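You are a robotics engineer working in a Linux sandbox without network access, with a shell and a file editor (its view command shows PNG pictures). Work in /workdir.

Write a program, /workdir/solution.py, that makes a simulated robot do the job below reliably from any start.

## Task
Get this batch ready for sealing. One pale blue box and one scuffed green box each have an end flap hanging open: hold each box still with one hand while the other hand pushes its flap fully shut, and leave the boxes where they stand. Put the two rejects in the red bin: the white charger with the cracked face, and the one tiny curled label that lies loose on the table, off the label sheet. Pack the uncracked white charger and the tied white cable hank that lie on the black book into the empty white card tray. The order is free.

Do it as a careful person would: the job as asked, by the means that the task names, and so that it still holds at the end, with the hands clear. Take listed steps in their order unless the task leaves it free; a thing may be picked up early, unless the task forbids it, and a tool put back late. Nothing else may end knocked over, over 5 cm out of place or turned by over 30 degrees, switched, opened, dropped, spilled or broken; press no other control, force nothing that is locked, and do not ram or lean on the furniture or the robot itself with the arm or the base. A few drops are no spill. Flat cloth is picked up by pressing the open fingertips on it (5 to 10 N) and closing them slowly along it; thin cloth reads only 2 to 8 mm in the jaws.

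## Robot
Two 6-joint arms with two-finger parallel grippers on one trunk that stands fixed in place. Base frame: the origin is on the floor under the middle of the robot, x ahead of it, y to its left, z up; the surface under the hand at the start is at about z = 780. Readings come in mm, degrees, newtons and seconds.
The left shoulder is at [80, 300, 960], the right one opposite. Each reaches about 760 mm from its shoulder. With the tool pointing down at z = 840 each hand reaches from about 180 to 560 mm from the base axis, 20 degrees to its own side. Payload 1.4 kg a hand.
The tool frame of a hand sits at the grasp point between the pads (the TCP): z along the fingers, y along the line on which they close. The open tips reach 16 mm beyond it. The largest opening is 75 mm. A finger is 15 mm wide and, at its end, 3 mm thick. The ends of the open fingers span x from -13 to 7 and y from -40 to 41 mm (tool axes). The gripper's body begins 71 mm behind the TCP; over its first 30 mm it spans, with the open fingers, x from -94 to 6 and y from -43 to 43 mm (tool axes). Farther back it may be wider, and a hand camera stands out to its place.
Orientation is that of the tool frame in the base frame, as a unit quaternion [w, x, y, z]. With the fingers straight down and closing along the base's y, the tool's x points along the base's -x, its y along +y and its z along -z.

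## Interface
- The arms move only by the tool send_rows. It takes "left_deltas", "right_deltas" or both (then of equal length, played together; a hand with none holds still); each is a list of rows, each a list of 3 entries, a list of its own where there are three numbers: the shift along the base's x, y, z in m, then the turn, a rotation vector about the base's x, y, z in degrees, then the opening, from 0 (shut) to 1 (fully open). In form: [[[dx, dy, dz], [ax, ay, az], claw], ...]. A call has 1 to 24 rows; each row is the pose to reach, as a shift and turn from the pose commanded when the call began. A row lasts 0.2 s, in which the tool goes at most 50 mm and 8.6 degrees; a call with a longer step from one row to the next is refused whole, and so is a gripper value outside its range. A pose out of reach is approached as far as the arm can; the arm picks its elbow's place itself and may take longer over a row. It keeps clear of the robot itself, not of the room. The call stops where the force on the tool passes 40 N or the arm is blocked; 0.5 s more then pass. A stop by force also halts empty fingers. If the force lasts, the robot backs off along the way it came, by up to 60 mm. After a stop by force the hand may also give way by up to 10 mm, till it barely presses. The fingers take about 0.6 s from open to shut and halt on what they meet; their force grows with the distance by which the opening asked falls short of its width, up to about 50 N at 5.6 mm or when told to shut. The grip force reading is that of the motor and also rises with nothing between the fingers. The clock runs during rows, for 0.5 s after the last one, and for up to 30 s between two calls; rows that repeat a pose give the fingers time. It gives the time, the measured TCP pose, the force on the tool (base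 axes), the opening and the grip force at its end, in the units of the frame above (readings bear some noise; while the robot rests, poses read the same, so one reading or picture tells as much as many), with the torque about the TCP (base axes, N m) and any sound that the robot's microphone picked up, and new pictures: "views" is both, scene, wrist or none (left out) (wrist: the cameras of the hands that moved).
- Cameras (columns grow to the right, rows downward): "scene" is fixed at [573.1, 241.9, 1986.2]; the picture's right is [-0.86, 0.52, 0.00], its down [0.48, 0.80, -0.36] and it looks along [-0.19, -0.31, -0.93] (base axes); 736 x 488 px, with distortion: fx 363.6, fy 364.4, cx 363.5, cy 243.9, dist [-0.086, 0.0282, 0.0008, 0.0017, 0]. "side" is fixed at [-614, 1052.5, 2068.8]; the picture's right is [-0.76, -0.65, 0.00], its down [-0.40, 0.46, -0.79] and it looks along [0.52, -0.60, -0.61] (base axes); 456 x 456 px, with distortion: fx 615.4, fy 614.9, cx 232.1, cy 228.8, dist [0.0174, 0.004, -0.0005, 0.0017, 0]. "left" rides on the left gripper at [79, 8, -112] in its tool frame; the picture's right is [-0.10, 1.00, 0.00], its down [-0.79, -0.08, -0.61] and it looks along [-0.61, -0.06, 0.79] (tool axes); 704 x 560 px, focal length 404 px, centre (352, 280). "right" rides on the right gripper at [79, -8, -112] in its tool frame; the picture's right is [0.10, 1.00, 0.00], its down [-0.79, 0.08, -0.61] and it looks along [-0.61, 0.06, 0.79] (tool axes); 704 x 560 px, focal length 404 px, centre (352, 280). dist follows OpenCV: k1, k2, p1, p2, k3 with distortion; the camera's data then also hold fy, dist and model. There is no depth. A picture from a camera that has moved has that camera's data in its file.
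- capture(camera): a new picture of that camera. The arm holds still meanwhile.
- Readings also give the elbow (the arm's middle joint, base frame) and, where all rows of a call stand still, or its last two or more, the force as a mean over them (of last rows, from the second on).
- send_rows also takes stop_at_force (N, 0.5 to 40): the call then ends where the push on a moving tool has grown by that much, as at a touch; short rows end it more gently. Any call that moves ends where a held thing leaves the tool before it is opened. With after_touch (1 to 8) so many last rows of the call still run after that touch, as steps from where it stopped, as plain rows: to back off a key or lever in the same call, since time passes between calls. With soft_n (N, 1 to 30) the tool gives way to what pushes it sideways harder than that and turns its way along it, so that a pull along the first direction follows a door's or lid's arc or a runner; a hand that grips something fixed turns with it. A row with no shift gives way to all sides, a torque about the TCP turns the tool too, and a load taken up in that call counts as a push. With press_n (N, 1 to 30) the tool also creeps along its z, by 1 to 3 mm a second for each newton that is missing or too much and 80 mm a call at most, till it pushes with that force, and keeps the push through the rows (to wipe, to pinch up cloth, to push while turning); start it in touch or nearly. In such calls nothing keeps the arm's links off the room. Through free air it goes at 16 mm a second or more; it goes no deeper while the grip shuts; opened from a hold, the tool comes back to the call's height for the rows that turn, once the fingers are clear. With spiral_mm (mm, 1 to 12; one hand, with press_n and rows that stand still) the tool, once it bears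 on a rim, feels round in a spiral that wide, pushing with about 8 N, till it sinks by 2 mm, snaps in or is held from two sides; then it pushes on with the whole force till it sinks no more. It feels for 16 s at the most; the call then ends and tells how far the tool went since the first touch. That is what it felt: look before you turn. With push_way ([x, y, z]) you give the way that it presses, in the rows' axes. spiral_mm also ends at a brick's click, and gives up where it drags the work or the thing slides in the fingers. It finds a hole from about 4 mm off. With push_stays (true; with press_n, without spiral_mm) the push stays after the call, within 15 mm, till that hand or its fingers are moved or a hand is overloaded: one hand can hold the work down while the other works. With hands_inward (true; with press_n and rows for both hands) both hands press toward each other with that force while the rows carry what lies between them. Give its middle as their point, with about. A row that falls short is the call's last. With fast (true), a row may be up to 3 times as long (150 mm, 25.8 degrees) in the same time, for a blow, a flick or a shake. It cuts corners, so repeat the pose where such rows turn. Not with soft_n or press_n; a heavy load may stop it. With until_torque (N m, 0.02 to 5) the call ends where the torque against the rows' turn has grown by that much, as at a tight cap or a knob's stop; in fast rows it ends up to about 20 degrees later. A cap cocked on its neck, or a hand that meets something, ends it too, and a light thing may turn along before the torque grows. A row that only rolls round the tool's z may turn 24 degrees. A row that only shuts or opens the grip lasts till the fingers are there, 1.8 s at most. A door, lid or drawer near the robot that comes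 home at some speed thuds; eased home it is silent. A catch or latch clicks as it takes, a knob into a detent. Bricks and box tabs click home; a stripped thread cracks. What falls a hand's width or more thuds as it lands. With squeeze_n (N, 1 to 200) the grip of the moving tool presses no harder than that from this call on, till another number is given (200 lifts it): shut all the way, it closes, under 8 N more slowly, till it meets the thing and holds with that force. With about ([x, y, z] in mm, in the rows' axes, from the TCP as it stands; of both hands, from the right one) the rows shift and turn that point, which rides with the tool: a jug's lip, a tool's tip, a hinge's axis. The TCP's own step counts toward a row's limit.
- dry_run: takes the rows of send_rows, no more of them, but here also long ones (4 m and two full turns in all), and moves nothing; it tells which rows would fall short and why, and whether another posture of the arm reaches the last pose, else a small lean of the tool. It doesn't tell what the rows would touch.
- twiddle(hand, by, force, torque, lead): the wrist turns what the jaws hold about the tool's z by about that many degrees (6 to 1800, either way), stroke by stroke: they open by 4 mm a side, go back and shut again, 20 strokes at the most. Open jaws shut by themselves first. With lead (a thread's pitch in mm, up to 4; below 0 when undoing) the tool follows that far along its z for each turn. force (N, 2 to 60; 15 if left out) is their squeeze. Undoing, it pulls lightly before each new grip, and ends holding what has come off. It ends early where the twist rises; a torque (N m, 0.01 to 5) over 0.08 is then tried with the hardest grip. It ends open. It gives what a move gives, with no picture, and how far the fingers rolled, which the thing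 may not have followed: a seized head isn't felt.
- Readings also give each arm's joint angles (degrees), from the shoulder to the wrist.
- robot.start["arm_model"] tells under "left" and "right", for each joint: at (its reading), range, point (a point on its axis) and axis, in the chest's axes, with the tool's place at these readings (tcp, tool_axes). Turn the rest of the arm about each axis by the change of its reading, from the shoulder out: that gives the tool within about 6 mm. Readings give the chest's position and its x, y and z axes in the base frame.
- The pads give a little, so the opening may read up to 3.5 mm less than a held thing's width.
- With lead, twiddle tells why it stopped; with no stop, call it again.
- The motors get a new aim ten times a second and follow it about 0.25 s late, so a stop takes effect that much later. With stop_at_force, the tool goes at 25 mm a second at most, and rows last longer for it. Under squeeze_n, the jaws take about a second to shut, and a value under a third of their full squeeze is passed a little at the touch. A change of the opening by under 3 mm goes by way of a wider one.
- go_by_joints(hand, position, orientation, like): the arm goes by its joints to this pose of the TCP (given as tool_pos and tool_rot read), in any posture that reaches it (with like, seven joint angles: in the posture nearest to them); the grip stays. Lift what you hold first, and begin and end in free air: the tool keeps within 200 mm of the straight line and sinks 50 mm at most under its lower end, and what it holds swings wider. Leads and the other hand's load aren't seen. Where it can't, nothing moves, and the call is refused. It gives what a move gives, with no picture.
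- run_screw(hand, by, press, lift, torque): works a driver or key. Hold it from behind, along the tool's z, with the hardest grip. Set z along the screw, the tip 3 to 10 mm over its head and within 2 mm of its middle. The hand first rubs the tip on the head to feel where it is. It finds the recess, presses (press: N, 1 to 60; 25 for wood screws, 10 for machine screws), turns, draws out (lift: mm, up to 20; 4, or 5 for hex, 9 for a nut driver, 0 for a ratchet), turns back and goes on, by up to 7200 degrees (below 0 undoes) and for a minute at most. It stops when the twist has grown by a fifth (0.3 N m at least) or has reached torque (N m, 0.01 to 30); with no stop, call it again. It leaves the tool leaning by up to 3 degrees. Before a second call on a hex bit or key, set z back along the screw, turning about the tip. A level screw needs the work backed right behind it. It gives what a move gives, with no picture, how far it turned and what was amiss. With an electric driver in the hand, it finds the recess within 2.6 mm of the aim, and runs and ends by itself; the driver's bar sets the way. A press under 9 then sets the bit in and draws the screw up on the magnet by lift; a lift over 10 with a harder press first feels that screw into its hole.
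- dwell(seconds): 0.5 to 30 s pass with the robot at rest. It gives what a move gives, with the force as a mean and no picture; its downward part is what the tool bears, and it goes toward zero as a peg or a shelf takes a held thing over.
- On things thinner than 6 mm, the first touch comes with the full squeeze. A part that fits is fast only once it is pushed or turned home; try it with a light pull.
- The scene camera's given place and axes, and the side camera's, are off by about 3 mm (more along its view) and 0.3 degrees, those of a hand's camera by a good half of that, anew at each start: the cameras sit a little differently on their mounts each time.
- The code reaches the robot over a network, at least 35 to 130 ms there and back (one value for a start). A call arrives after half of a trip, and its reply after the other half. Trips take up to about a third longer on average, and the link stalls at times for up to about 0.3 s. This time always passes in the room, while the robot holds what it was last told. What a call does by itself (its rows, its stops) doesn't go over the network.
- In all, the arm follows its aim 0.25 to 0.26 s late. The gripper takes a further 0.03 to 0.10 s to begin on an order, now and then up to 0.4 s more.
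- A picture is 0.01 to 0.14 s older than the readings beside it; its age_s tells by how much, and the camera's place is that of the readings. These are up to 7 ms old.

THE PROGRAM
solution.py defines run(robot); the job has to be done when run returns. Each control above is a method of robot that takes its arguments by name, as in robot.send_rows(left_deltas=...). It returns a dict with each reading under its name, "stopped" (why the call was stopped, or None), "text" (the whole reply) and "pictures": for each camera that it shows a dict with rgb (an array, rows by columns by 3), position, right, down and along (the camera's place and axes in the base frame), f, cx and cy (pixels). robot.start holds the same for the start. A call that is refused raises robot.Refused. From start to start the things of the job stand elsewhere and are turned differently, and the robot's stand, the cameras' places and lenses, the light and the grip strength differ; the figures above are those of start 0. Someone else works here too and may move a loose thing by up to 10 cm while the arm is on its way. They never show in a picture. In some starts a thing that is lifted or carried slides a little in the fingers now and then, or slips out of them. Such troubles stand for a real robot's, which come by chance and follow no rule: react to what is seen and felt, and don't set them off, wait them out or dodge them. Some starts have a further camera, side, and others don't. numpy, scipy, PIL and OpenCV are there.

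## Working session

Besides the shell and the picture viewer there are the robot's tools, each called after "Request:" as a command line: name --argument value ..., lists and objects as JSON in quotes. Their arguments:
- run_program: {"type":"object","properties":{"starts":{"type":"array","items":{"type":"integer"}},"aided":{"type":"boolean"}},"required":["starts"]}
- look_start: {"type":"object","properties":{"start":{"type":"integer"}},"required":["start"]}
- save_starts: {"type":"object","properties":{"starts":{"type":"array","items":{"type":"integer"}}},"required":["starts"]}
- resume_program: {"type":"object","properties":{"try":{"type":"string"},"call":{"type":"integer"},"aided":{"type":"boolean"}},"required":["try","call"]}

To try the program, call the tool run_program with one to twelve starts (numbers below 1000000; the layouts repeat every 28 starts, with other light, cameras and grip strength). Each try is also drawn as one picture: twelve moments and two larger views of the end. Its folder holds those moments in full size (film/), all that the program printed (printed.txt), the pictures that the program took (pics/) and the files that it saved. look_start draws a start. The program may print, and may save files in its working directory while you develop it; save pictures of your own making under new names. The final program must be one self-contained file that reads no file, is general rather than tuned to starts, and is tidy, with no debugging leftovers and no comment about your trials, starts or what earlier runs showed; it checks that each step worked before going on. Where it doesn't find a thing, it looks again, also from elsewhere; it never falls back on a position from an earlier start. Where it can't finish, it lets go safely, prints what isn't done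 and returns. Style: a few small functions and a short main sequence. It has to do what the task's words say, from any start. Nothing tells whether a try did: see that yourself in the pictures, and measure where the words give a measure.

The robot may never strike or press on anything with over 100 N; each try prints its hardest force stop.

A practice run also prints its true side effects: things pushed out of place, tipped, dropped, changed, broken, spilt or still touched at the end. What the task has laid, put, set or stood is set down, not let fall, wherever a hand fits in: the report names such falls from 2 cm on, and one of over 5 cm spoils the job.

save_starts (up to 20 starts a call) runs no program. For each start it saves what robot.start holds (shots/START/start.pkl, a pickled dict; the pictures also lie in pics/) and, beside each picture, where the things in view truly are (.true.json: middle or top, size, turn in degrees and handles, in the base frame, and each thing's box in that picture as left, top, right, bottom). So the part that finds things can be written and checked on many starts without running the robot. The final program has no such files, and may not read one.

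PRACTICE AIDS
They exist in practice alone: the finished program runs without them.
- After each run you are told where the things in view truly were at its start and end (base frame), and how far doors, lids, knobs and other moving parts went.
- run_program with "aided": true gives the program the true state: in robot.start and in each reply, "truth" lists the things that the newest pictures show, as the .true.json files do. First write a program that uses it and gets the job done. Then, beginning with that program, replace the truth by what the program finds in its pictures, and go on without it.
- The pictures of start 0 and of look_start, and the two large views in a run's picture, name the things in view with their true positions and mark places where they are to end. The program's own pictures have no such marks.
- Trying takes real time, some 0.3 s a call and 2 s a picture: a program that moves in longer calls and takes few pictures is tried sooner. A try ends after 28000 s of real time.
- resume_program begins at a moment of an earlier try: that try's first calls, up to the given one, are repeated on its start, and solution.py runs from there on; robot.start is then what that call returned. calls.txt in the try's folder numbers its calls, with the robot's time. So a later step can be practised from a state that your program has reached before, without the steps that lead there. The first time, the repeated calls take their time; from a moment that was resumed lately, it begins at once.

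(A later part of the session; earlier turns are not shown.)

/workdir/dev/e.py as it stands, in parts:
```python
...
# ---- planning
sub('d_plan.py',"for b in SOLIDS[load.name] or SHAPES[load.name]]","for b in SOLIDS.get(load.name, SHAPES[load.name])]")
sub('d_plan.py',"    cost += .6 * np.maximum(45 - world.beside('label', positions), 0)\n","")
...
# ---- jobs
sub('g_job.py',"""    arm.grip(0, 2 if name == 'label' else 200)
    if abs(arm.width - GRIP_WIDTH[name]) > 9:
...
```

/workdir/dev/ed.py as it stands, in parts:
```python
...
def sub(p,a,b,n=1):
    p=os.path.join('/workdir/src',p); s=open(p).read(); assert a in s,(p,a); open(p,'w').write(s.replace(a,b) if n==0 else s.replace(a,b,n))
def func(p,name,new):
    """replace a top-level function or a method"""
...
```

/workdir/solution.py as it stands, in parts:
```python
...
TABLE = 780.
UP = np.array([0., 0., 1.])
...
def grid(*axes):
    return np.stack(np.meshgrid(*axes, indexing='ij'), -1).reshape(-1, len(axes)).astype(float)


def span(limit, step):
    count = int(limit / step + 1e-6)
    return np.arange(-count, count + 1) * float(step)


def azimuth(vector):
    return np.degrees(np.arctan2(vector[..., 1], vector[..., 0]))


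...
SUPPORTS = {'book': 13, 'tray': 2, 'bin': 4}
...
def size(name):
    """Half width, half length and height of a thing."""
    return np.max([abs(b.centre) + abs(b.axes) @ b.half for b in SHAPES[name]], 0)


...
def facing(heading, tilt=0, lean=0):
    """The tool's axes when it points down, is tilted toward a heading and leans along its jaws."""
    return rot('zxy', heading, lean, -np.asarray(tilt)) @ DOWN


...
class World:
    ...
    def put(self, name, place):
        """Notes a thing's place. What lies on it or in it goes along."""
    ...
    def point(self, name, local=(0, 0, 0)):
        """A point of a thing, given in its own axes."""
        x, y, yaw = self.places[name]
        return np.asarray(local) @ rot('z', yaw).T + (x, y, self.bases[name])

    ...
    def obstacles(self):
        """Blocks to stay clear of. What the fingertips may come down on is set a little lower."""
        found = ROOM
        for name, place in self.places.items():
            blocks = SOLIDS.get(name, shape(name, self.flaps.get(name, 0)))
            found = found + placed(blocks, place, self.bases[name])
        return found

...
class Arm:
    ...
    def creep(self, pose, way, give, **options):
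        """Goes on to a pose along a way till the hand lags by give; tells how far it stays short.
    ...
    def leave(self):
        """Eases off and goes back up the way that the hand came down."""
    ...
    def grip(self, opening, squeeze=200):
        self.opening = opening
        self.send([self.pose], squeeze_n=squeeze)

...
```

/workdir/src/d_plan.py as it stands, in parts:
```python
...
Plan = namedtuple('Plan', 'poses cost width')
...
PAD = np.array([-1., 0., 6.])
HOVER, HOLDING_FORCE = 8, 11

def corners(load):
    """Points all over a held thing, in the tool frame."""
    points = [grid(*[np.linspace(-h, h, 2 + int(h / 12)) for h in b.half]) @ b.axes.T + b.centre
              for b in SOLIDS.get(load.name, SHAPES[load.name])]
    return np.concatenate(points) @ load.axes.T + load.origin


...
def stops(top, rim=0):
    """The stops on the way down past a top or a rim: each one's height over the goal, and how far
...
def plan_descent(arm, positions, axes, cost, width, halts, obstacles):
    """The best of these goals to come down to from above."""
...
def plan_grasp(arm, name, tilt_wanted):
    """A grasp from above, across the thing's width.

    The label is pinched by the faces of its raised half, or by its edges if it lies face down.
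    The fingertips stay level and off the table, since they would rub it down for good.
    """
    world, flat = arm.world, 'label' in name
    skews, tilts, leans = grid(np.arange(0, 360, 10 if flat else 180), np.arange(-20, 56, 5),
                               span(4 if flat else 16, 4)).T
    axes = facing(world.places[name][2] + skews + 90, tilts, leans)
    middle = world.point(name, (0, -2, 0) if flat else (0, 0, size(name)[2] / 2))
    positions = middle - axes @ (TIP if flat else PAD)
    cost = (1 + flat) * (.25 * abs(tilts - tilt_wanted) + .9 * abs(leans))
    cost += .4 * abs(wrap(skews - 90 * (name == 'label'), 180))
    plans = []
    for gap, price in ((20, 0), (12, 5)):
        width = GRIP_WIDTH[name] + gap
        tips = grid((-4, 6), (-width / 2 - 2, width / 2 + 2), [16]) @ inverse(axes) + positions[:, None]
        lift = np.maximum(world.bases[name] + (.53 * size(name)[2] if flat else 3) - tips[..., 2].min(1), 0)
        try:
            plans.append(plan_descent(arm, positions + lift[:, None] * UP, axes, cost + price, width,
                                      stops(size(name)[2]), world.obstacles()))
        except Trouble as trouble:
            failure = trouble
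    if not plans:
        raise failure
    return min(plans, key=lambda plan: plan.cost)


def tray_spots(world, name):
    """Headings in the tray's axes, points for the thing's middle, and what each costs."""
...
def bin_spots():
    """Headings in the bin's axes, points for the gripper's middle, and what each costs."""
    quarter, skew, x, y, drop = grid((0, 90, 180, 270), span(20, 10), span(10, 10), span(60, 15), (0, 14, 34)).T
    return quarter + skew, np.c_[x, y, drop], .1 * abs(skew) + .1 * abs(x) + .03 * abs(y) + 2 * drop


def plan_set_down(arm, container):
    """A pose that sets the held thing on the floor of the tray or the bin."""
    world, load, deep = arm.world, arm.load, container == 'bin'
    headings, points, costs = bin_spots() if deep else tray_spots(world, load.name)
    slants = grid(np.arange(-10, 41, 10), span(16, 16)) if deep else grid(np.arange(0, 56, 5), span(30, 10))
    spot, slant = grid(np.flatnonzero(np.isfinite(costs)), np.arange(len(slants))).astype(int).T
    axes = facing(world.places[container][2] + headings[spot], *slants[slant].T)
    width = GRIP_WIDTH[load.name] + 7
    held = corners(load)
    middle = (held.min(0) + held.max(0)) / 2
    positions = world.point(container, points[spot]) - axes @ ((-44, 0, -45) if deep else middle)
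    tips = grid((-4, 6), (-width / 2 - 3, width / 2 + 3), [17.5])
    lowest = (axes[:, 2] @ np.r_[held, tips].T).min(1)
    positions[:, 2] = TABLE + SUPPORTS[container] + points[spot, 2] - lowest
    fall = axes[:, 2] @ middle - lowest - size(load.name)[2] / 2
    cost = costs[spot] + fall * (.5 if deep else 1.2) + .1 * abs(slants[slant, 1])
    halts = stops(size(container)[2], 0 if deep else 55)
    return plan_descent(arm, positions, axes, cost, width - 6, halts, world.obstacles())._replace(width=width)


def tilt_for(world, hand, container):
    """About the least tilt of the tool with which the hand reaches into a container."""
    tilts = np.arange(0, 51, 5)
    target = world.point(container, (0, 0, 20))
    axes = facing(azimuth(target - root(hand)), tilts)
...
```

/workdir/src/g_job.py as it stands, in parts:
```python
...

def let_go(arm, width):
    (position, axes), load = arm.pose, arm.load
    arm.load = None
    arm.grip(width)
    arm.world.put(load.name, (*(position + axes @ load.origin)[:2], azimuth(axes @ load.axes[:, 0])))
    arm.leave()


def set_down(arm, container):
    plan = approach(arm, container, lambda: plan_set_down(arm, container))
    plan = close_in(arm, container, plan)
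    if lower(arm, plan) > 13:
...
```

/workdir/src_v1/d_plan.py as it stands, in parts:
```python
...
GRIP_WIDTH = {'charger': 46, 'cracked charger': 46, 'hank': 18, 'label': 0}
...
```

```bash
cd /workdir; grep -nE "best .* label|^>|^!!" runs/038_start48/log.txt | sed -n '1,200p' | awk '/^[0-9]+:(>|!!)/{print;next} {for(i=1;i<=NF;i++) if($i ~ /^[01]\.[0-9][0-9]$/ && $i>0.6) {print; break}}' | cut -c1-110 | head -60; for s in 37 42 44 46 47 49 59; do echo -n "$s: "; grep -E "best .* label" runs/038_start$s/log.txt | head -6 | grep -oE "\] [01]\.[0-9]{2}" | tr -d ']' | tr '\n' ' '; echo; done; sed -n 100,146p src/a_geo.py; cat src/b_vis.py | sed -n '/^def specks/,/^def /p'
```

```text
14:> survey left @5
43:> survey right @18
66:> search right label label face down @31
70:  best 35 label [ 368.3 -254.7  -89.2] 0.86 d  4.1s
71:  best 35 label face down [ 372.  -254.6   -3.6] 0.72 d  4.3s
72:> pick_up right label bin @35
76:  best 37 label [ 368.5 -254.9  -91.2] 0.78 d [ 0.2 -0.2 -2. ] 3.8s
89:> set_down right bin @46
116:> search right label label face down @63
124:  best 69 label [ 550.6 -394.5  162.6] 0.71 d  3.7s
148:  best 81 label [345.7 -22.9 -95.8] 0.65 d  5.5s
149:  best 81 label face down [348.8 -23.6  -1.4] 0.64 d  5.3s
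158:  best 87 label [392.6 151.8  86.7] 0.67 d  5.0s
163:  best 90 label [392.1 154.7  88.3] 0.69 d  5.3s
173:  best 97 label [ 546.5 -394.6 -130.4] 0.73 d  4.0s
174:  best 97 label face down [ 546.  -400.5   -6.3] 0.64 d  4.2s
175:> pick_up right label bin @97
180:  best 101 label [ 554.8 -392.6 -216.3] 0.67 d [  8.3   2.  -85.9] 4.4s
181:  best 101 label [ 551.1 -393.  -134.9] 0.64 d [ 4.7  1.6 -4.6] 1.1s
196:  best 113 label [ 555.6 -396.8 -305.2] 0.68 d  4.2s
197:> set_down right bin @113
224:> search right label label face down @129
232:  best 135 label [ 547.3 -393.4 -126.6] 0.72 d  3.7s
233:  best 135 label face down [ 547.6 -399.4  -11.4] 0.62 d  2.6s
234:> pick_up right label bin @135
238:  best 137 label [ 552.7 -391.8 -212.1] 0.69 d [  5.4   1.6 -85.5] 5.2s
239:  best 137 label [ 548.9 -392.6 -127.1] 0.68 d [ 1.6  0.9 -0.4] 0.6s
253:  best 148 label [ 552.1 -392.1 -209. ] 0.68 d  3.7s
254:> set_down right bin @148
281:> search right label label face down @164
290:  best 171 label [ 548.5 -391.9 -126.8] 0.71 d  4.6s
291:  best 171 label face down [ 548.2 -397.7  -10.4] 0.62 d  5.0s
315:  best 184 label [345.6 -23.2 -89.7] 0.65 d  5.4s
316:  best 184 label face down [ 251.6   -0.8 -122.5] 0.61 d  5.3s
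324:  best 189 label [392.7 152.4  87.1] 0.68 d  4.9s
329:  best 192 label [386.2 154.3 -92. ] 0.69 d  5.1s
339:  best 199 label [ 552.4 -392.6 -173.5] 0.71 d  4.6s
340:  best 199 label face down [ 550.4 -398.7   -8.7] 0.61 d  4.2s
343:  best 201 label [ 552.6 -391.4  151.2] 0.72 d  3.4s
344:  best 201 label face down [ 548.4 -397.6   -8.7] 0.63 d  3.4s
345:> pick_up right label bin @201
350:  best 204 label [ 552.9 -392.2  182.1] 0.66 d [ 0.3 -0.7 30.9] 5.9s
351:  best 204 label [ 553.3 -392.2  170.4] 0.66 d [ 0.8 -0.8 19.2] 0.8s
355:  best 206 label [ 553.4 -391.5  181. ] 0.65 d [ 0.   0.7 10.6] 6.0s
356:  best 206 label [ 553.9 -391.7  169.6] 0.65 d [ 0.6  0.6 -0.8] 0.8s
359:  best 208 label [ 551.8 -393.8  171.3] 0.62 d [-2.1 -2.1  1.7] 6.2s
368:  best 215 label [ 550.7 -398.   322.4] 0.67 d  5.2s
369:> set_down right bin @215
396:> pick_up right cracked charger bin @231
416:> set_down right bin @245
448:> pick_up left charger tray @268
466:> set_down left tray @280
488:> pick_up left hank tray @292
507:> set_down left tray @305
534:> shut_flap blue box @322
554:> hold_down right blue box @329
570:> push_home left blue box @338
588:> shut_flap green box @354
593:!! plan_hold right green box the right hand has no way there
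595:!! plan_push left green box the left hand has no way there
37:  0.73  0.60  0.35 
42:  0.87  0.74  0.67  0.65  0.62  0.36 
44:  0.84  0.76  0.80  0.57  0.41 
46:  0.87  0.51  0.74  0.62  0.42 
47:  0.87  0.64  0.80  0.63  0.40 
49:  0.86  0.75  0.81  0.62  0.39 
59:  0.88  0.66  0.78  0.59  0.40 
    axes = rot('z', place[2])
    return [b._replace(centre=axes @ b.centre + (*place[:2], base), axes=axes @ b.axes) for b in blocks]


def strand(a, b):
    return placed([block(norm(b - a) / 2, 2, (2, 14), WHITE)], (*(a + b) / 2, azimuth(b - a)), 0)[0]


def folded_label(angle, height):
    """The label's two halves, printed side up at angle 0, with their fold at this height."""
    return [block(6, y, 0, WHITE, (0, 0, height), angle + curl) for y, curl in (((0, 9), 0), ((-9, 0), -64))]


CHARGER = block(22.8, 25.7, (.2, 25.8), WHITE)._replace(rounding=5)
PINS = block(10.5, 44, (12, 14))
ON_EDGE = block(12.8, 24.3, (.2, 48.5), WHITE)._replace(rounding=5)
BIN_WALLS = [block(72, (-114, 110), (0, 4)), block(74, (104, 114), (0, 125)), block(72, (-114, -110), (0, 65)),
             *[block(x, (-115, 110), (0, 125)) for x in ((-74, -70), (70, 74))],
             *[block(x, (-117, -112), (0, 125)) for x in ((-74, -58), (58, 74))]]
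SHAPES = {
    'blue box': [block(41.5, 66.5, (0, 61), BLUE)],
    'green box': [block(58.5, 75.5, (1.5, 35), GREEN), block(58.5, (-44.5, -4.5), (35, 35), WHITE)],
    'blue stack': [block(89, 67, (0, 122), BLUE)],
    'green stack': [block(58.5, 75.5, (0, 72), GREEN)],
    'book': [block(74.4, 105.2, (1.5, 12.6), BLACK)],
    'sheet': [block(70, 98.5, (0, .4), WHITE)],
    'tray': [block(54.5, 61, (0, 27), WHITE)],
    'bin': [block(73, 115, (0, 125), RED)._replace(dip=60)],
    **dict.fromkeys(('charger', 'cracked charger'), [CHARGER]),
    **dict.fromkeys(('charger on edge', 'cracked charger on edge'), [ON_EDGE]),
    'hank': [strand(side * a, side * b) for side in grid((-1, 1), (-1, 1))
             for a, b in (((6, 6), (9.7, 25)), ((9.7, 25), (2.5, 42)))],
    'label': folded_label(0, 0),
    'label face down': folded_label(212, 4.8),
}
FLAPS = {'blue box': Flap((0, -66.5, 0), 60, 1, WHITE, 13),
         'green box': Flap((0, -75.5, 34.5), 33.7, -1, GREEN, 0)}
HANGING = 50.
# Things that do not look the same after half a turn.
ONE_WAY = (*FLAPS, 'label')
# The things to carry: as they lie at first, and as they may lie after a fall.
FORMS = {'charger': ('charger', 'charger on edge'), 'hank': ('hank',),
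         'cracked charger': ('cracked charger', 'cracked charger on edge'), 'label': ('label', 'label face down')}
REJECTS = FORMS['cracked charger'] + FORMS['label']
GRIP_WIDTH = {'charger': 46, 'cracked charger': 46, 'charger on edge': 26, 'cracked charger on edge': 26,
              'hank': 18, 'label': 12, 'label face down': 12}
SUPPORTS = {'book': 13, 'tray': 2, 'bin': 4}
def specks(picture, area):
    """Small pale spots on bare table, the clearest first."""
    points = grid(*ticks(area, 2, 2), [TABLE + 2])
    pale = np.nan_to_num(picture.at(points) @ (1, 1, 1))
    points, pale = points[pale > .1], pale[pale > .1]
    for offset in apply(rot('z', np.arange(0, 360, 30)), (16, 0, 0)):
        around = np.nan_to_num(picture.at(points + offset), nan=1)
        keep = (pale - around @ (1, 1, 1) > .15) & (norm(around[:, 1:]) < .13)
        points, pale = points[keep], pale[keep]
    found = []
    for point in points[np.argsort(-pale), :2]:
        if all(norm(point - other) > 20 for other in found):
            found.append(point)
    return found
```

```bash
cd /workdir; sed -n 146,160p src/a_geo.py; sed -n '/def obstacles/,/^    def /p;/def holds/,/^    def /p;/def lose/,/^    def /p;/def screened/,/^    def /p' src/c_est.py; cat dev/ed.py; cat dev/sm.py
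```

```text
SUPPORTS = {'book': 13, 'tray': 2, 'bin': 4}
# What the hands keep clear of, where that differs from what the cameras see.
SOLIDS = {
    'blue stack': [block(99, 77, (0, 125))],
    'green stack': [block(67, 84, (0, 76))],
    'book': [block(75, 105, (-20, 8))],
    'tray': [block(x, 67, (-20, 27)) for x in ((-60, -52), (52, 60))]
            + [block(60, y, (-20, 27)) for y in ((-67, -59), (59, 67))],
    'bin': [wall._replace(half=wall.half + (3, 3, 0)) for wall in BIN_WALLS[1:]],
    **dict.fromkeys(('charger', 'cracked charger'), [CHARGER, PINS]),
    **dict.fromkeys(('charger on edge', 'cracked charger on edge'), [ON_EDGE, block(1, 44, (12, 34))]),
    'hank': [block(11, 43, (1, 15))],
    'sheet': [],
}
ROOM = [block(2000, 2000, (0, TABLE - 5)), block((-100, 180), 430, (TABLE, 900))]
    def lose(self, name, point):
        """Drops a thing's place, and notes where to begin looking for it."""
        self.places.pop(name, None)
        self.trace = point[:2]

    def point(self, name, local=(0, 0, 0)):
    def holds(self, container, name):
        return name in self.places and self.beside(container, self.places[name][None])[0] < 0

    def support(self, name, points):
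    def obstacles(self):
        """Blocks to stay clear of. What the fingertips may come down on is set a little lower."""
        found = ROOM
        for name, place in self.places.items():
            blocks = SOLIDS.get(name, shape(name, self.flaps.get(name, 0)))
            found = found + placed(blocks, place, self.bases[name])
        return found

    def screened(self, name, eye):
    def screened(self, name, eye):
        """Whether something taller stands between an eye and a part of a thing."""
        points = self.point(name, grid((-1, 1), (-1, 1), [1]) * size(name))
        return any(hidden(points, eye, b).any() for b in self.obstacles()
                   if b.centre[2] + b.half[2] > points[0, 2] + 10)

    def true_pose(self, hand, reading):
import os
def sub(p,a,b,n=1):
    p=os.path.join('/workdir/src',p); s=open(p).read(); assert a in s,(p,a); open(p,'w').write(s.replace(a,b) if n==0 else s.replace(a,b,n))
def func(p,name,new):
    """replace a top-level function or a method"""
    import re
    p=os.path.join('/workdir/src',p); s=open(p).read()
    m=re.search(r'^( *)def %s\('%name,s,re.M); assert m,name
    ind=m.group(1); e=re.compile(r'\n+(?= {0,%d}[^ \n])'%len(ind)).search(s,s.index('\n',m.end()))
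    end=e.start() if e else len(s.rstrip('\n'))
    new=new.strip('\n')
    if not new: s=s[:m.start()]+s[end:].lstrip('\n')
    else: s=s[:m.start()]+new+s[end:]
    open(p,'w').write(s)
"""summary of runs: troubles, stops, check results"""
import sys,glob,re
for d in sorted(glob.glob('/workdir/runs/%s_start*'%sys.argv[1]),key=lambda s:int(s.split('start')[1])):
    L=open(d+'/log.txt').read().split('\n'); print('==',d.split('/')[-1],L[-2][:60]); n=0; last=''
    for l in L:
        m=re.match(r' +(\d+) ',l)
        if m: n=m[1]
        if l.startswith('!! plan_hold') or l.startswith('!! plan_push'): continue
        if l.startswith('!!'):
            if l.split()[-4:]!=last: print('  @%s'%n,l[:130])
            last=l.split()[-4:]
        elif 'LOST' in l or "['stops so far: 1']" not in l and ("['" in l and "['heard: thud'" not in l): print('  @%s'%n,l[l.find('[\'') if "['" in l else 0:][:200])
        elif l.startswith('> search') and 'label' not in l or l.startswith('> put_back') or 'Error' in l: print('  @%s'%n,l[:130])
        elif l.startswith('  best') and ' d [' in l:
            v=[float(x) for x in re.search(r'd \[(.*?)\]',l)[1].split()]; sc=float(re.search(r'\] ([-\d.]+) d',l)[1])
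            if max(map(abs,v[:2]))>12 and sc>.38 and not(' bin ' in l and sc<.6) and '-v' in sys.argv: print('   ',l[:100])
    print('   lower',' '.join('%.0f'%float(l.split()[1]) for l in L if l.startswith('  =lower')))
```

```bash
cd /workdir/dev; cp -r ../src ../src_v6; python3 - <<'E'
from ed import *
sub('d_plan.py','HOVER, HOLDING_FORCE = 8, 11','HOVER, HOLDING_FORCE, WIPE = 8, 11, 12')
sub('d_plan.py','(.53 * size(name)[2] if flat else 3)','(.65 * size(name)[2] if flat else 3)')
func('d_plan.py','plan_set_down','''
def plan_set_down(arm, container):
    """A pose that sets the held thing on the floor of the tray or the bin.

    The label stays just off the floor, where the fingertips would glue it to themselves.
    """
    world, load, deep, sticky = arm.world, arm.load, container == 'bin', 'label' in arm.load.name
    headings, points, costs = bin_spots() if deep else tray_spots(world, load.name)
    slants = grid(np.arange(-10, 41, 10), span(16, 16)) if deep else grid(np.arange(0, 56, 5), span(30, 10))
    spot, slant = grid(np.flatnonzero(np.isfinite(costs)), np.arange(len(slants))).astype(int).T
    axes = facing(world.places[container][2] + headings[spot], *slants[slant].T)
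    width = GRIP_WIDTH[load.name] + (24 if sticky else 7)
    held = corners(load)
    middle = (held.min(0) + held.max(0)) / 2
    positions = world.point(container, points[spot]) - axes @ ((-44, 0, -45) if deep else middle)
    tips = grid((-4, 6), (-width / 2 - 3, width / 2 + 3), [17.5])
    lowest = (axes[:, 2] @ np.r_[held, tips].T).min(1)
    positions[:, 2] = TABLE + SUPPORTS[container] + points[spot, 2] - lowest + 3 * sticky
    fall = axes[:, 2] @ middle - lowest - size(load.name)[2] / 2
    cost = costs[spot] + fall * (.5 if deep else 1.2) + .1 * abs(slants[slant, 1])
    halts = stops(size(container)[2], 0 if deep else 55)
    plan = plan_descent(arm, positions, axes, cost, width - 6, halts + [(3 - WIPE, 0)] * sticky, world.obstacles())
    return Plan(plan.poses[:len(halts)], plan.cost, width)
''')
func('g_job.py','let_go','''
def let_go(arm, width):
    """Opens the jaws and leaves. A label may cling to a pad, so the open fingers touch the ground first."""
    (position, axes), load = arm.pose, arm.load
    arm.load = None
    arm.grip(width)
    if 'label' in load.name:
        arm.creep((position - WIPE * UP, axes), -UP, 14)
    arm.world.put(load.name, (*(position + axes @ load.origin)[:2], azimuth(axes @ load.axes[:, 0])))
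    arm.leave()
''')
E
sh mk.sh; echo "ONLY=['label']" >> ../solution.py
```

```text
(no output)
```

Request:
run_program --starts '[42,48,50,51,52,53,54,55]'

```text
start 42: the program ran to its end; ended at 193 s after 71 calls; force stops 0; side effects: none; picture: runs/047_start42/film.png
truly, at the start (base frame, mm): unsealed speaker box middle [570.0, -110.0, 811.0], turned -90.0 degrees; flap of the unsealed speaker box middle [479.0, -110.0, 801.0], turned to 51.4 degrees (shut 0.0, open 70.0); scuffed charger box middle [420.0, 60.0, 799.0], turned 0.0 degrees; flap of the scuffed charger box middle [420.0, -28.0, 802.0], turned to 47.6 degrees (shut 0.0, open 70.0); cracked wall charger middle [526.0, -216.0, 793.0], turned -162.0 degrees; reject bin top [483.0, -430.0, 784.0], turned 161.0 degrees; curled stray label middle [480.0, -250.0, 780.0], turned -90.0 degrees; wall charger middle [514.0, 407.0, 806.0], turned -127.0 degrees; card tray inside top [600.0, 33.0, 782.0], turned -121.0 degrees; tied cable hank middle [587.0, 324.0, 801.0], turned 116.0 degrees; rear flap of the scuffed charger box middle [420.0, 134.0, 796.0], turned to 0.0 degrees (shut 0.0, open 70.0); curled stray label end middle [474.0, -250.0, 784.0], turned to -64.0 degrees (shut 0.0, open 90.0); tally book middle [550.0, 370.0, 786.0], turned 0.0 degrees; reject bin middle [483.0, -430.0, 842.0], turned 161.0 degrees; card tray middle [420.0, 60.0, 796.0], turned 0.0 degrees; pocket speaker middle [576.0, -110.0, 805.0], turned -90.0 degrees
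truly, at the end (base frame, mm): unsealed speaker box middle [570.0, -110.0, 811.0], turned -90.0 degrees; flap of the unsealed speaker box middle [479.0, -110.0, 801.0], turned to 51.4 degrees (shut 0.0, open 70.0); scuffed charger box middle [420.0, 60.0, 799.0], turned 0.0 degrees; flap of the scuffed charger box middle [420.0, -28.0, 802.0], turned to 47.6 degrees (shut 0.0, open 70.0); cracked wall charger middle [614.0, -260.0, 793.0], turned -161.0 degrees; reject bin top [486.0, -433.0, 784.0], turned 161.0 degrees; curled stray label middle [508.0, -469.0, 784.0], turned -108.0 degrees; wall charger middle [514.0, 407.0, 806.0], turned -127.0 degrees; card tray inside top [600.0, 33.0, 782.0], turned -121.0 degrees; tied cable hank middle [587.0, 324.0, 801.0], turned 116.0 degrees; reject bin middle [486.0, -433.0, 842.0], turned 161.0 degrees; curled stray label end middle [504.0, -468.0, 788.0], turned to -86.9 degrees (shut 0.0, open 90.0)
truly, parts that move: flap of the unsealed speaker box turns from 0 (shut) to 70 (open) degrees: 51.4 at the start, 51.4 to 51.4 on the way, 51.4 at the end; flap of the scuffed charger box turns from 0 (shut) to 70 (open) degrees: 47.6 at the start, 47.6 to 47.6 on the way, 47.6 at the end; rear flap of the scuffed charger box turns from 0 (shut) to 70 (open) degrees: 0 at the start, 0 to 0 on the way, 0 at the end; curled stray label end turns from 0 (shut) to 90 (open) degrees: -64 at the start, -90 to -64 on the way, -86.9 at the end; flap of the sealed speaker box marked f turns from 0 (shut) to 70 (open) degrees: -0 at the start, -0 to -0 on the way, -0 at the end; flap of the sealed charger box marked c turns from 0 (shut) to 70 (open) degrees: 0 at the start, 0 to 0 on the way, 0 at the end; end of the label in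 the first column of the first  turns from 0 (shut) to 90 (open) degrees: -0 at the start, -0 to -0 on the way, -0 at the end; end of the label in the first column of the second turns from 0 (shut) to 90 (open) degrees: 0 at the start, 0 to 0 on the way, 0 at the end

start 48: the program ran to its end; ended at 190 s after 65 calls; force stops 0; side effects: none; picture: runs/047_start48/film.png
truly, at the start (base frame, mm): unsealed speaker box middle [470.0, -110.0, 811.0], turned -90.0 degrees; flap of the unsealed speaker box middle [379.0, -110.0, 801.0], turned to 51.4 degrees (shut 0.0, open 70.0); scuffed charger box middle [320.0, 60.0, 799.0], turned 0.0 degrees; flap of the scuffed charger box middle [320.0, -28.0, 802.0], turned to 47.6 degrees (shut 0.0, open 70.0); cracked wall charger middle [521.0, -279.0, 793.0], turned 127.0 degrees; reject bin top [374.0, -507.0, 784.0], turned -21.0 degrees; curled stray label middle [380.0, -250.0, 780.0], turned -90.0 degrees; wall charger middle [406.0, 444.0, 806.0], turned -2.0 degrees; card tray inside top [456.0, 36.0, 782.0], turned -94.0 degrees; tied cable hank middle [433.0, 308.0, 801.0], turned -81.0 degrees; curled stray label end middle [374.0, -250.0, 784.0], turned to -64.0 degrees (shut 0.0, open 90.0); tally book middle [450.0, 370.0, 786.0], turned 0.0 degrees; rear flap of the scuffed charger box middle [320.0, 134.0, 796.0], turned to 0.0 degrees (shut 0.0, open 70.0); reject bin middle [374.0, -507.0, 842.0], turned -21.0 degrees; seal end of the sealed speaker box marked f middle [611.0, -332.0, 903.0], turned to 90.0 degrees (shut 0.0, open 90.0); pocket speaker middle [476.0, -110.0, 805.0], turned -90.0 degrees
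truly, at the end (base frame, mm): unsealed speaker box middle [470.0, -110.0, 811.0], turned -90.0 degrees; flap of the unsealed speaker box middle [379.0, -110.0, 801.0], turned to 51.4 degrees (shut 0.0, open 70.0); scuffed charger box middle [320.0, 60.0, 799.0], turned 0.0 degrees; flap of the scuffed charger box middle [320.0, -28.0, 802.0], turned to 47.6 degrees (shut 0.0, open 70.0); cracked wall charger middle [521.0, -279.0, 793.0], turned 127.0 degrees; reject bin top [376.0, -510.0, 784.0], turned -20.0 degrees; curled stray label middle [380.0, -562.0, 784.0], turned -110.0 degrees; wall charger middle [406.0, 444.0, 806.0], turned -2.0 degrees; card tray inside top [456.0, 36.0, 782.0], turned -94.0 degrees; tied cable hank middle [433.0, 308.0, 801.0], turned -81.0 degrees; reject bin middle [376.0, -510.0, 842.0], turned -20.0 degrees; curled stray label end middle [375.0, -560.0, 788.0], turned to -88.2 degrees (shut 0.0, open 90.0); tally book middle [450.0, 370.0, 786.0], turned 0.0 degrees
truly, parts that move: flap of the unsealed speaker box turns from 0 (shut) to 70 (open) degrees: 51.4 at the start, 51.4 to 51.4 on the way, 51.4 at the end; flap of the scuffed charger box turns from 0 (shut) to 70 (open) degrees: 47.6 at the start, 47.6 to 47.6 on the way, 47.6 at the end; curled stray label end turns from 0 (shut) to 90 (open) degrees: -64 at the start, -89.4 to -64 on the way, -88.2 at the end; rear flap of the scuffed charger box turns from 0 (shut) to 70 (open) degrees: 0 at the start, 0 to 0 on the way, 0 at the end; seal end of the sealed speaker box marked f turns from 0 (shut) to 90 (open) degrees: 90 at the start, 90 to 90 on the way, 90 at the end; flap of the sealed charger box marked c turns from 0 (shut) to 70 (open) degrees: 0 at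 the start, 0 to 0 on the way, 0 at the end; seal end of the loosely sealed speaker box turns from 0 (shut) to 90 (open) degrees: 22 at the start, 22 to 22 on the way, 22 at the end; end of the label in the first column of the first  turns from 0 (shut) to 90 (open) degrees: -0 at the start, -0 to -0 on the way, -0 at the end

start 50: the program ran to its end; ended at 188 s after 65 calls; force stops 0; side effects: none; picture: runs/047_start50/film.png
truly, at the start (base frame, mm): unsealed speaker box middle [470.0, -210.0, 811.0], turned -90.0 degrees; flap of the unsealed speaker box middle [379.0, -210.0, 801.0], turned to 51.4 degrees (shut 0.0, open 70.0); scuffed charger box middle [320.0, -40.0, 799.0], turned 0.0 degrees; flap of the scuffed charger box middle [320.0, -128.0, 802.0], turned to 47.6 degrees (shut 0.0, open 70.0); cracked wall charger middle [417.0, -412.0, 793.0], turned 85.0 degrees; reject bin top [438.0, -564.0, 784.0], turned 112.0 degrees; curled stray label middle [380.0, -350.0, 780.0], turned -90.0 degrees; wall charger middle [499.0, 283.0, 806.0], turned 20.0 degrees; card tray inside top [493.0, 16.0, 782.0], turned 126.0 degrees; tied cable hank middle [444.0, 205.0, 801.0], turned -91.0 degrees; curled stray label end middle [374.0, -350.0, 784.0], turned to -64.0 degrees (shut 0.0, open 90.0); tally book middle [450.0, 270.0, 786.0], turned 0.0 degrees; pocket speaker middle [476.0, -210.0, 805.0], turned -90.0 degrees; flap of the sealed charger box marked c middle [602.0, -321.0, 832.0], turned to 0.0 degrees (shut 0.0, open 70.0); seal label middle [596.0, -319.0, 811.0], turned 97.0 degrees; flap of the sealed charger box marked b middle [598.0, -319.0, 799.0], turned to 0.0 degrees (shut 0.0, open 70.0)
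truly, at the end (base frame, mm): unsealed speaker box middle [470.0, -210.0, 811.0], turned -90.0 degrees; flap of the unsealed speaker box middle [379.0, -210.0, 801.0], turned to 51.4 degrees (shut 0.0, open 70.0); scuffed charger box middle [320.0, -40.0, 799.0], turned 0.0 degrees; flap of the scuffed charger box middle [320.0, -128.0, 802.0], turned to 47.6 degrees (shut 0.0, open 70.0); cracked wall charger middle [417.0, -412.0, 793.0], turned 85.0 degrees; reject bin top [442.0, -565.0, 784.0], turned 111.0 degrees; curled stray label middle [484.0, -562.0, 784.0], turned -145.0 degrees; wall charger middle [499.0, 283.0, 806.0], turned 20.0 degrees; card tray inside top [493.0, 16.0, 782.0], turned 126.0 degrees; tied cable hank middle [444.0, 205.0, 801.0], turned -91.0 degrees; reject bin middle [442.0, -565.0, 842.0], turned 111.0 degrees; curled stray label end middle [482.0, -558.0, 788.0], turned to -87.8 degrees (shut 0.0, open 90.0)
truly, parts that move: flap of the unsealed speaker box turns from 0 (shut) to 70 (open) degrees: 51.4 at the start, 51.4 to 51.4 on the way, 51.4 at the end; flap of the scuffed charger box turns from 0 (shut) to 70 (open) degrees: 47.6 at the start, 47.6 to 47.6 on the way, 47.6 at the end; curled stray label end turns from 0 (shut) to 90 (open) degrees: -64 at the start, -89.2 to -64 on the way, -87.8 at the end; flap of the sealed charger box marked c turns from 0 (shut) to 70 (open) degrees: 0 at the start, 0 to 0 on the way, 0 at the end; flap of the sealed charger box marked b turns from 0 (shut) to 70 (open) degrees: 0 at the start, 0 to 0 on the way, 0 at the end; seal end of the sealed speaker box marked f turns from 0 (shut) to 90 (open) degrees: 90 at the start, 90 to 90 on the way, 90 at the end; end of the label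 in the first column of the first  turns from 0 (shut) to 90 (open) degrees: -0 at the start, -0 to -0 on the way, -0 at the end; end of the label in the second column of the first turns from 0 (shut) to 90 (open) degrees: -0 at the start, -0 to -0 on the way, -0 at the end

start 51: the program ran to its end; ended at 187 s after 62 calls; force stops 0; side effects: none; picture: runs/047_start51/film.png
truly, at the start (base frame, mm): unsealed speaker box middle [470.0, -160.0, 811.0], turned -90.0 degrees; flap of the unsealed speaker box middle [379.0, -160.0, 801.0], turned to 51.4 degrees (shut 0.0, open 70.0); scuffed charger box middle [320.0, 10.0, 799.0], turned 0.0 degrees; flap of the scuffed charger box middle [320.0, -78.0, 802.0], turned to 47.6 degrees (shut 0.0, open 70.0); cracked wall charger middle [501.0, -250.0, 793.0], turned 113.0 degrees; curled stray label middle [380.0, -300.0, 780.0], turned -90.0 degrees; wall charger middle [411.0, 390.0, 806.0], turned 176.0 degrees; card tray inside top [483.0, 27.0, 782.0], turned -103.0 degrees; tied cable hank middle [470.0, 336.0, 801.0], turned -6.0 degrees; curled stray label end middle [374.0, -300.0, 784.0], turned to -64.0 degrees (shut 0.0, open 90.0); tally book middle [450.0, 320.0, 786.0], turned 0.0 degrees; pocket speaker middle [476.0, -160.0, 805.0], turned -90.0 degrees; flap of the sealed charger box marked c middle [602.0, -271.0, 832.0], turned to 0.0 degrees (shut 0.0, open 70.0); seal label middle [596.0, -269.0, 811.0], turned 97.0 degrees; seal label middle [598.0, -258.0, 820.0], turned -83.0 degrees; flap of the sealed charger box marked b middle [598.0, -269.0, 799.0], turned to 0.0 degrees (shut 0.0, open 70.0)
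truly, at the end (base frame, mm): unsealed speaker box middle [470.0, -160.0, 811.0], turned -90.0 degrees; flap of the unsealed speaker box middle [379.0, -160.0, 801.0], turned to 51.4 degrees (shut 0.0, open 70.0); scuffed charger box middle [320.0, 10.0, 799.0], turned 0.0 degrees; flap of the scuffed charger box middle [320.0, -78.0, 802.0], turned to 47.6 degrees (shut 0.0, open 70.0); cracked wall charger middle [501.0, -250.0, 793.0], turned 113.0 degrees; reject bin top [297.0, -525.0, 784.0], turned 0.0 degrees; curled stray label middle [327.0, -501.0, 784.0], turned 91.0 degrees; wall charger middle [411.0, 390.0, 806.0], turned 176.0 degrees; card tray inside top [483.0, 27.0, 782.0], turned -103.0 degrees; tied cable hank middle [470.0, 336.0, 801.0], turned -6.0 degrees; reject bin middle [297.0, -525.0, 842.0], turned 0.0 degrees; curled stray label end middle [332.0, -501.0, 788.0], turned to -85.7 degrees (shut 0.0, open 90.0)
truly, parts that move: flap of the unsealed speaker box turns from 0 (shut) to 70 (open) degrees: 51.4 at the start, 51.4 to 51.4 on the way, 51.4 at the end; flap of the scuffed charger box turns from 0 (shut) to 70 (open) degrees: 47.6 at the start, 47.6 to 47.6 on the way, 47.6 at the end; curled stray label end turns from 0 (shut) to 90 (open) degrees: -64 at the start, -89.5 to -64 on the way, -85.7 at the end; flap of the sealed charger box marked c turns from 0 (shut) to 70 (open) degrees: 0 at the start, 0 to 0 on the way, 0 at the end; flap of the sealed charger box marked b turns from 0 (shut) to 70 (open) degrees: 0 at the start, 0 to 0 on the way, 0 at the end; seal end of the sealed speaker box marked f turns from 0 (shut) to 90 (open) degrees: 90 at the start, 90 to 90 on the way, 90 at the end; flap of the sealed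 speaker box marked f turns from 0 (shut) to 70 (open) degrees: -0 at the start, -0 to -0 on the way, -0 at the end; end of the label in the first column of the first  turns from 0 (shut) to 90 (open) degrees: -0 at the start, -0 to -0 on the way, -0 at the end

start 52: the program ran to its end; ended at 197 s after 71 calls; force stops 0; side effects: none; picture: runs/047_start52/film.png
truly, at the start (base frame, mm): unsealed speaker box middle [520.0, -110.0, 811.0], turned -90.0 degrees; flap of the unsealed speaker box middle [429.0, -110.0, 801.0], turned to 51.4 degrees (shut 0.0, open 70.0); scuffed charger box middle [370.0, 60.0, 799.0], turned 0.0 degrees; flap of the scuffed charger box middle [370.0, -28.0, 802.0], turned to 47.6 degrees (shut 0.0, open 70.0); cracked wall charger middle [507.0, -238.0, 793.0], turned -118.0 degrees; reject bin top [521.0, -456.0, 784.0], turned -166.0 degrees; curled stray label middle [430.0, -250.0, 780.0], turned -90.0 degrees; wall charger middle [529.0, 429.0, 806.0], turned -48.0 degrees; card tray inside top [536.0, 56.0, 782.0], turned -132.0 degrees; tied cable hank middle [512.0, 327.0, 801.0], turned 115.0 degrees; tally book middle [500.0, 370.0, 786.0], turned 0.0 degrees; rear flap of the scuffed charger box middle [370.0, 134.0, 796.0], turned to 0.0 degrees (shut 0.0, open 70.0); reject bin middle [521.0, -456.0, 842.0], turned -166.0 degrees; pocket speaker middle [526.0, -110.0, 805.0], turned -90.0 degrees; flap of the sealed speaker box marked f middle [658.0, -331.0, 874.0], turned to -0.0 degrees (shut 0.0, open 70.0); seal end of the sealed speaker box marked f middle [661.0, -332.0, 903.0], turned to 90.0 degrees (shut 0.0, open 90.0)
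truly, at the end (base frame, mm): unsealed speaker box middle [520.0, -110.0, 811.0], turned -90.0 degrees; flap of the unsealed speaker box middle [429.0, -110.0, 801.0], turned to 51.4 degrees (shut 0.0, open 70.0); scuffed charger box middle [370.0, 60.0, 799.0], turned 0.0 degrees; flap of the scuffed charger box middle [370.0, -28.0, 802.0], turned to 47.6 degrees (shut 0.0, open 70.0); cracked wall charger middle [554.0, -212.0, 793.0], turned -117.0 degrees; reject bin top [522.0, -457.0, 784.0], turned -166.0 degrees; curled stray label middle [543.0, -481.0, 784.0], turned -88.0 degrees; wall charger middle [529.0, 429.0, 806.0], turned -48.0 degrees; card tray inside top [536.0, 56.0, 782.0], turned -132.0 degrees; tied cable hank middle [512.0, 327.0, 801.0], turned 115.0 degrees
truly, parts that move: flap of the unsealed speaker box turns from 0 (shut) to 70 (open) degrees: 51.4 at the start, 51.4 to 51.4 on the way, 51.4 at the end; flap of the scuffed charger box turns from 0 (shut) to 70 (open) degrees: 47.6 at the start, 47.6 to 47.6 on the way, 47.6 at the end; rear flap of the scuffed charger box turns from 0 (shut) to 70 (open) degrees: 0 at the start, 0 to 0 on the way, 0 at the end; flap of the sealed speaker box marked f turns from 0 (shut) to 70 (open) degrees: -0 at the start, -0 to -0 on the way, -0 at the end; seal end of the sealed speaker box marked f turns from 0 (shut) to 90 (open) degrees: 90 at the start, 90 to 90 on the way, 90 at the end; flap of the sealed charger box marked c turns from 0 (shut) to 70 (open) degrees: 0 at the start, 0 to 0 on the way, 0 at the end; flap of the loosely sealed speaker box turns from 0 (shut) to 70 (open) degrees: -0 at the start, -0 to -0 on the way, -0 at the end; end of the label in the first column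 of the first  turns from 0 (shut) to 90 (open) degrees: -0 at the start, -0 to -0 on the way, -0 at the end

start 53: the program ran to its end; ended at 800 s after 290 calls; force stops 0; side effects: none; picture: runs/047_start53/film.png
truly, at the start (base frame, mm): unsealed speaker box middle [570.0, -160.0, 811.0], turned -90.0 degrees; flap of the unsealed speaker box middle [479.0, -160.0, 801.0], turned to 51.4 degrees (shut 0.0, open 70.0); scuffed charger box middle [420.0, 10.0, 799.0], turned 0.0 degrees; flap of the scuffed charger box middle [420.0, -78.0, 802.0], turned to 47.6 degrees (shut 0.0, open 70.0); cracked wall charger middle [546.0, -324.0, 793.0], turned 117.0 degrees; reject bin top [389.0, -479.0, 784.0], turned -92.0 degrees; curled stray label middle [480.0, -300.0, 780.0], turned -90.0 degrees; wall charger middle [543.0, 375.0, 806.0], turned -18.0 degrees; card tray inside top [743.0, 132.0, 782.0], turned 74.0 degrees; tied cable hank middle [584.0, 268.0, 801.0], turned -93.0 degrees; curled stray label end middle [474.0, -300.0, 784.0], turned to -64.0 degrees (shut 0.0, open 90.0); tally book middle [550.0, 320.0, 786.0], turned 0.0 degrees; reject bin middle [389.0, -479.0, 842.0], turned -92.0 degrees; rear flap of the scuffed charger box middle [420.0, 84.0, 796.0], turned to 0.0 degrees (shut 0.0, open 70.0); flap of the sealed charger box marked b middle [698.0, -269.0, 799.0], turned to 0.0 degrees (shut 0.0, open 70.0); flap of the loosely sealed speaker box middle [707.0, -472.0, 874.0], turned to -0.0 degrees (shut 0.0, open 70.0)
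truly, at the end (base frame, mm): unsealed speaker box middle [570.0, -160.0, 811.0], turned -90.0 degrees; flap of the unsealed speaker box middle [479.0, -160.0, 801.0], turned to 51.4 degrees (shut 0.0, open 70.0); scuffed charger box middle [420.0, 10.0, 799.0], turned 0.0 degrees; flap of the scuffed charger box middle [420.0, -78.0, 802.0], turned to 47.6 degrees (shut 0.0, open 70.0); cracked wall charger middle [546.0, -324.0, 793.0], turned 117.0 degrees; reject bin top [393.0, -480.0, 784.0], turned -92.0 degrees; curled stray label middle [480.0, -300.0, 780.0], turned -90.0 degrees; wall charger middle [543.0, 375.0, 806.0], turned -18.0 degrees; card tray inside top [743.0, 132.0, 782.0], turned 74.0 degrees; tied cable hank middle [584.0, 268.0, 801.0], turned -93.0 degrees; reject bin middle [393.0, -480.0, 842.0], turned -92.0 degrees
truly, parts that move: flap of the unsealed speaker box turns from 0 (shut) to 70 (open) degrees: 51.4 at the start, 51.4 to 51.4 on the way, 51.4 at the end; flap of the scuffed charger box turns from 0 (shut) to 70 (open) degrees: 47.6 at the start, 47.6 to 47.6 on the way, 47.6 at the end; curled stray label end turns from 0 (shut) to 90 (open) degrees: -64 at the start, -64 to -0.1 on the way, -0.1 at the end; rear flap of the scuffed charger box turns from 0 (shut) to 70 (open) degrees: 0 at the start, 0 to 0 on the way, 0 at the end; flap of the sealed charger box marked b turns from 0 (shut) to 70 (open) degrees: 0 at the start, 0 to 0 on the way, 0 at the end; flap of the loosely sealed speaker box turns from 0 (shut) to 70 (open) degrees: -0 at the start, -0 to -0 on the way, -0 at the end; flap of the sealed speaker box marked e turns from 0 (shut) to 70 (open) degrees: 0 at the start, 0 to 0 on the way, 0 at the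 end; end of the label in the first column of the first  turns from 0 (shut) to 90 (open) degrees: -0 at the start, -0 to -0 on the way, -0 at the end
Not done: bin the label, since the label is no longer where it was.

start 54: the program ran to its end; ended at 191 s after 68 calls; force stops 0; side effects: none; picture: runs/047_start54/film.png
truly, at the start (base frame, mm): unsealed speaker box middle [570.0, -110.0, 811.0], turned -90.0 degrees; flap of the unsealed speaker box middle [479.0, -110.0, 801.0], turned to 51.4 degrees (shut 0.0, open 70.0); scuffed charger box middle [420.0, 60.0, 799.0], turned 0.0 degrees; flap of the scuffed charger box middle [420.0, -28.0, 802.0], turned to 47.6 degrees (shut 0.0, open 70.0); cracked wall charger middle [571.0, -221.0, 793.0], turned 73.0 degrees; reject bin top [534.0, -473.0, 784.0], turned -15.0 degrees; curled stray label middle [480.0, -250.0, 780.0], turned -90.0 degrees; wall charger middle [533.0, 441.0, 806.0], turned 29.0 degrees; card tray inside top [588.0, 92.0, 782.0], turned -116.0 degrees; tied cable hank middle [602.0, 314.0, 801.0], turned -29.0 degrees; curled stray label end middle [474.0, -250.0, 784.0], turned to -64.0 degrees (shut 0.0, open 90.0); rear flap of the scuffed charger box middle [420.0, 134.0, 796.0], turned to 0.0 degrees (shut 0.0, open 70.0); tally book middle [550.0, 370.0, 786.0], turned 0.0 degrees; reject bin middle [534.0, -473.0, 842.0], turned -15.0 degrees; card tray middle [420.0, 60.0, 796.0], turned 0.0 degrees; pocket speaker middle [576.0, -110.0, 805.0], turned -90.0 degrees
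truly, at the end (base frame, mm): unsealed speaker box middle [570.0, -110.0, 811.0], turned -90.0 degrees; flap of the unsealed speaker box middle [479.0, -110.0, 801.0], turned to 51.4 degrees (shut 0.0, open 70.0); scuffed charger box middle [420.0, 60.0, 799.0], turned 0.0 degrees; flap of the scuffed charger box middle [420.0, -28.0, 802.0], turned to 47.6 degrees (shut 0.0, open 70.0); cracked wall charger middle [571.0, -221.0, 793.0], turned 73.0 degrees; reject bin top [534.0, -473.0, 784.0], turned -15.0 degrees; curled stray label middle [539.0, -523.0, 784.0], turned -107.0 degrees; wall charger middle [533.0, 441.0, 806.0], turned 29.0 degrees; card tray inside top [588.0, 92.0, 782.0], turned -116.0 degrees; tied cable hank middle [602.0, 314.0, 801.0], turned -29.0 degrees
truly, parts that move: flap of the unsealed speaker box turns from 0 (shut) to 70 (open) degrees: 51.4 at the start, 51.4 to 51.4 on the way, 51.4 at the end; flap of the scuffed charger box turns from 0 (shut) to 70 (open) degrees: 47.6 at the start, 47.6 to 47.6 on the way, 47.6 at the end; curled stray label end turns from 0 (shut) to 90 (open) degrees: -64 at the start, -90.5 to -64 on the way, -90.1 at the end; rear flap of the scuffed charger box turns from 0 (shut) to 70 (open) degrees: 0 at the start, 0 to 0 on the way, 0 at the end; seal end of the sealed speaker box marked f turns from 0 (shut) to 90 (open) degrees: 90 at the start, 90 to 90 on the way, 90 at the end; flap of the sealed speaker box marked f turns from 0 (shut) to 70 (open) degrees: -0 at the start, -0 to -0 on the way, -0 at the end; flap of the sealed charger box marked c turns from 0 (shut) to 70 (open) degrees: 0 at the start, 0 to 0 on the way, 0 at the end; end of the label in the first column of the first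  turns from 0 (shut) to 90 (open) degrees: -0 at the start, -0 to -0 on the way, -0 at the end

start 55: the program ran to its end; ended at 197 s after 72 calls; force stops 0; side effects: none; picture: runs/047_start55/film.png
truly, at the start (base frame, mm): unsealed speaker box middle [570.0, -110.0, 811.0], turned -90.0 degrees; flap of the unsealed speaker box middle [479.0, -110.0, 801.0], turned to 51.4 degrees (shut 0.0, open 70.0); scuffed charger box middle [420.0, 60.0, 799.0], turned 0.0 degrees; flap of the scuffed charger box middle [420.0, -28.0, 802.0], turned to 47.6 degrees (shut 0.0, open 70.0); cracked wall charger middle [569.0, -225.0, 793.0], turned 140.0 degrees; reject bin top [489.0, -418.0, 784.0], turned 88.0 degrees; curled stray label middle [480.0, -250.0, 780.0], turned -90.0 degrees; wall charger middle [565.0, 430.0, 806.0], turned 79.0 degrees; card tray inside top [574.0, 115.0, 782.0], turned -14.0 degrees; tied cable hank middle [517.0, 324.0, 801.0], turned 176.0 degrees; rear flap of the scuffed charger box middle [420.0, 134.0, 796.0], turned to 0.0 degrees (shut 0.0, open 70.0); tally book middle [550.0, 370.0, 786.0], turned 0.0 degrees; curled stray label end middle [474.0, -250.0, 784.0], turned to -64.0 degrees (shut 0.0, open 90.0); reject bin middle [489.0, -418.0, 842.0], turned 88.0 degrees; card tray middle [420.0, 60.0, 796.0], turned 0.0 degrees; card tray middle [574.0, 115.0, 793.0], turned -14.0 degrees
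truly, at the end (base frame, mm): unsealed speaker box middle [570.0, -110.0, 811.0], turned -90.0 degrees; flap of the unsealed speaker box middle [479.0, -110.0, 801.0], turned to 51.4 degrees (shut 0.0, open 70.0); scuffed charger box middle [420.0, 60.0, 799.0], turned 0.0 degrees; flap of the scuffed charger box middle [420.0, -28.0, 802.0], turned to 47.6 degrees (shut 0.0, open 70.0); cracked wall charger middle [569.0, -225.0, 793.0], turned 140.0 degrees; reject bin top [489.0, -418.0, 784.0], turned 88.0 degrees; curled stray label middle [489.0, -476.0, 784.0], turned -90.0 degrees; wall charger middle [565.0, 430.0, 806.0], turned 79.0 degrees; card tray inside top [574.0, 115.0, 782.0], turned -14.0 degrees; tied cable hank middle [517.0, 324.0, 801.0], turned 176.0 degrees; reject bin middle [489.0, -418.0, 842.0], turned 88.0 degrees; curled stray label end middle [484.0, -476.0, 788.0], turned to -88.9 degrees (shut 0.0, open 90.0)
truly, parts that move: flap of the unsealed speaker box turns from 0 (shut) to 70 (open) degrees: 51.4 at the start, 51.4 to 51.4 on the way, 51.4 at the end; flap of the scuffed charger box turns from 0 (shut) to 70 (open) degrees: 47.6 at the start, 47.6 to 47.6 on the way, 47.6 at the end; rear flap of the scuffed charger box turns from 0 (shut) to 70 (open) degrees: 0 at the start, 0 to 0 on the way, 0 at the end; curled stray label end turns from 0 (shut) to 90 (open) degrees: -64 at the start, -90.4 to -64 on the way, -88.9 at the end; seal end of the sealed speaker box marked f turns from 0 (shut) to 90 (open) degrees: 90 at the start, 90 to 90 on the way, 90 at the end; flap of the sealed speaker box marked f turns from 0 (shut) to 70 (open) degrees: -0 at the start, -0 to -0 on the way, -0 at the end; flap of the sealed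 charger box marked c turns from 0 (shut) to 70 (open) degrees: 0 at the start, 0 to 0 on the way, 0 at the end; end of the label in the first column of the first  turns from 0 (shut) to 90 (open) degrees: -0 at the start, -0 to -0 on the way, -0 at the end
```

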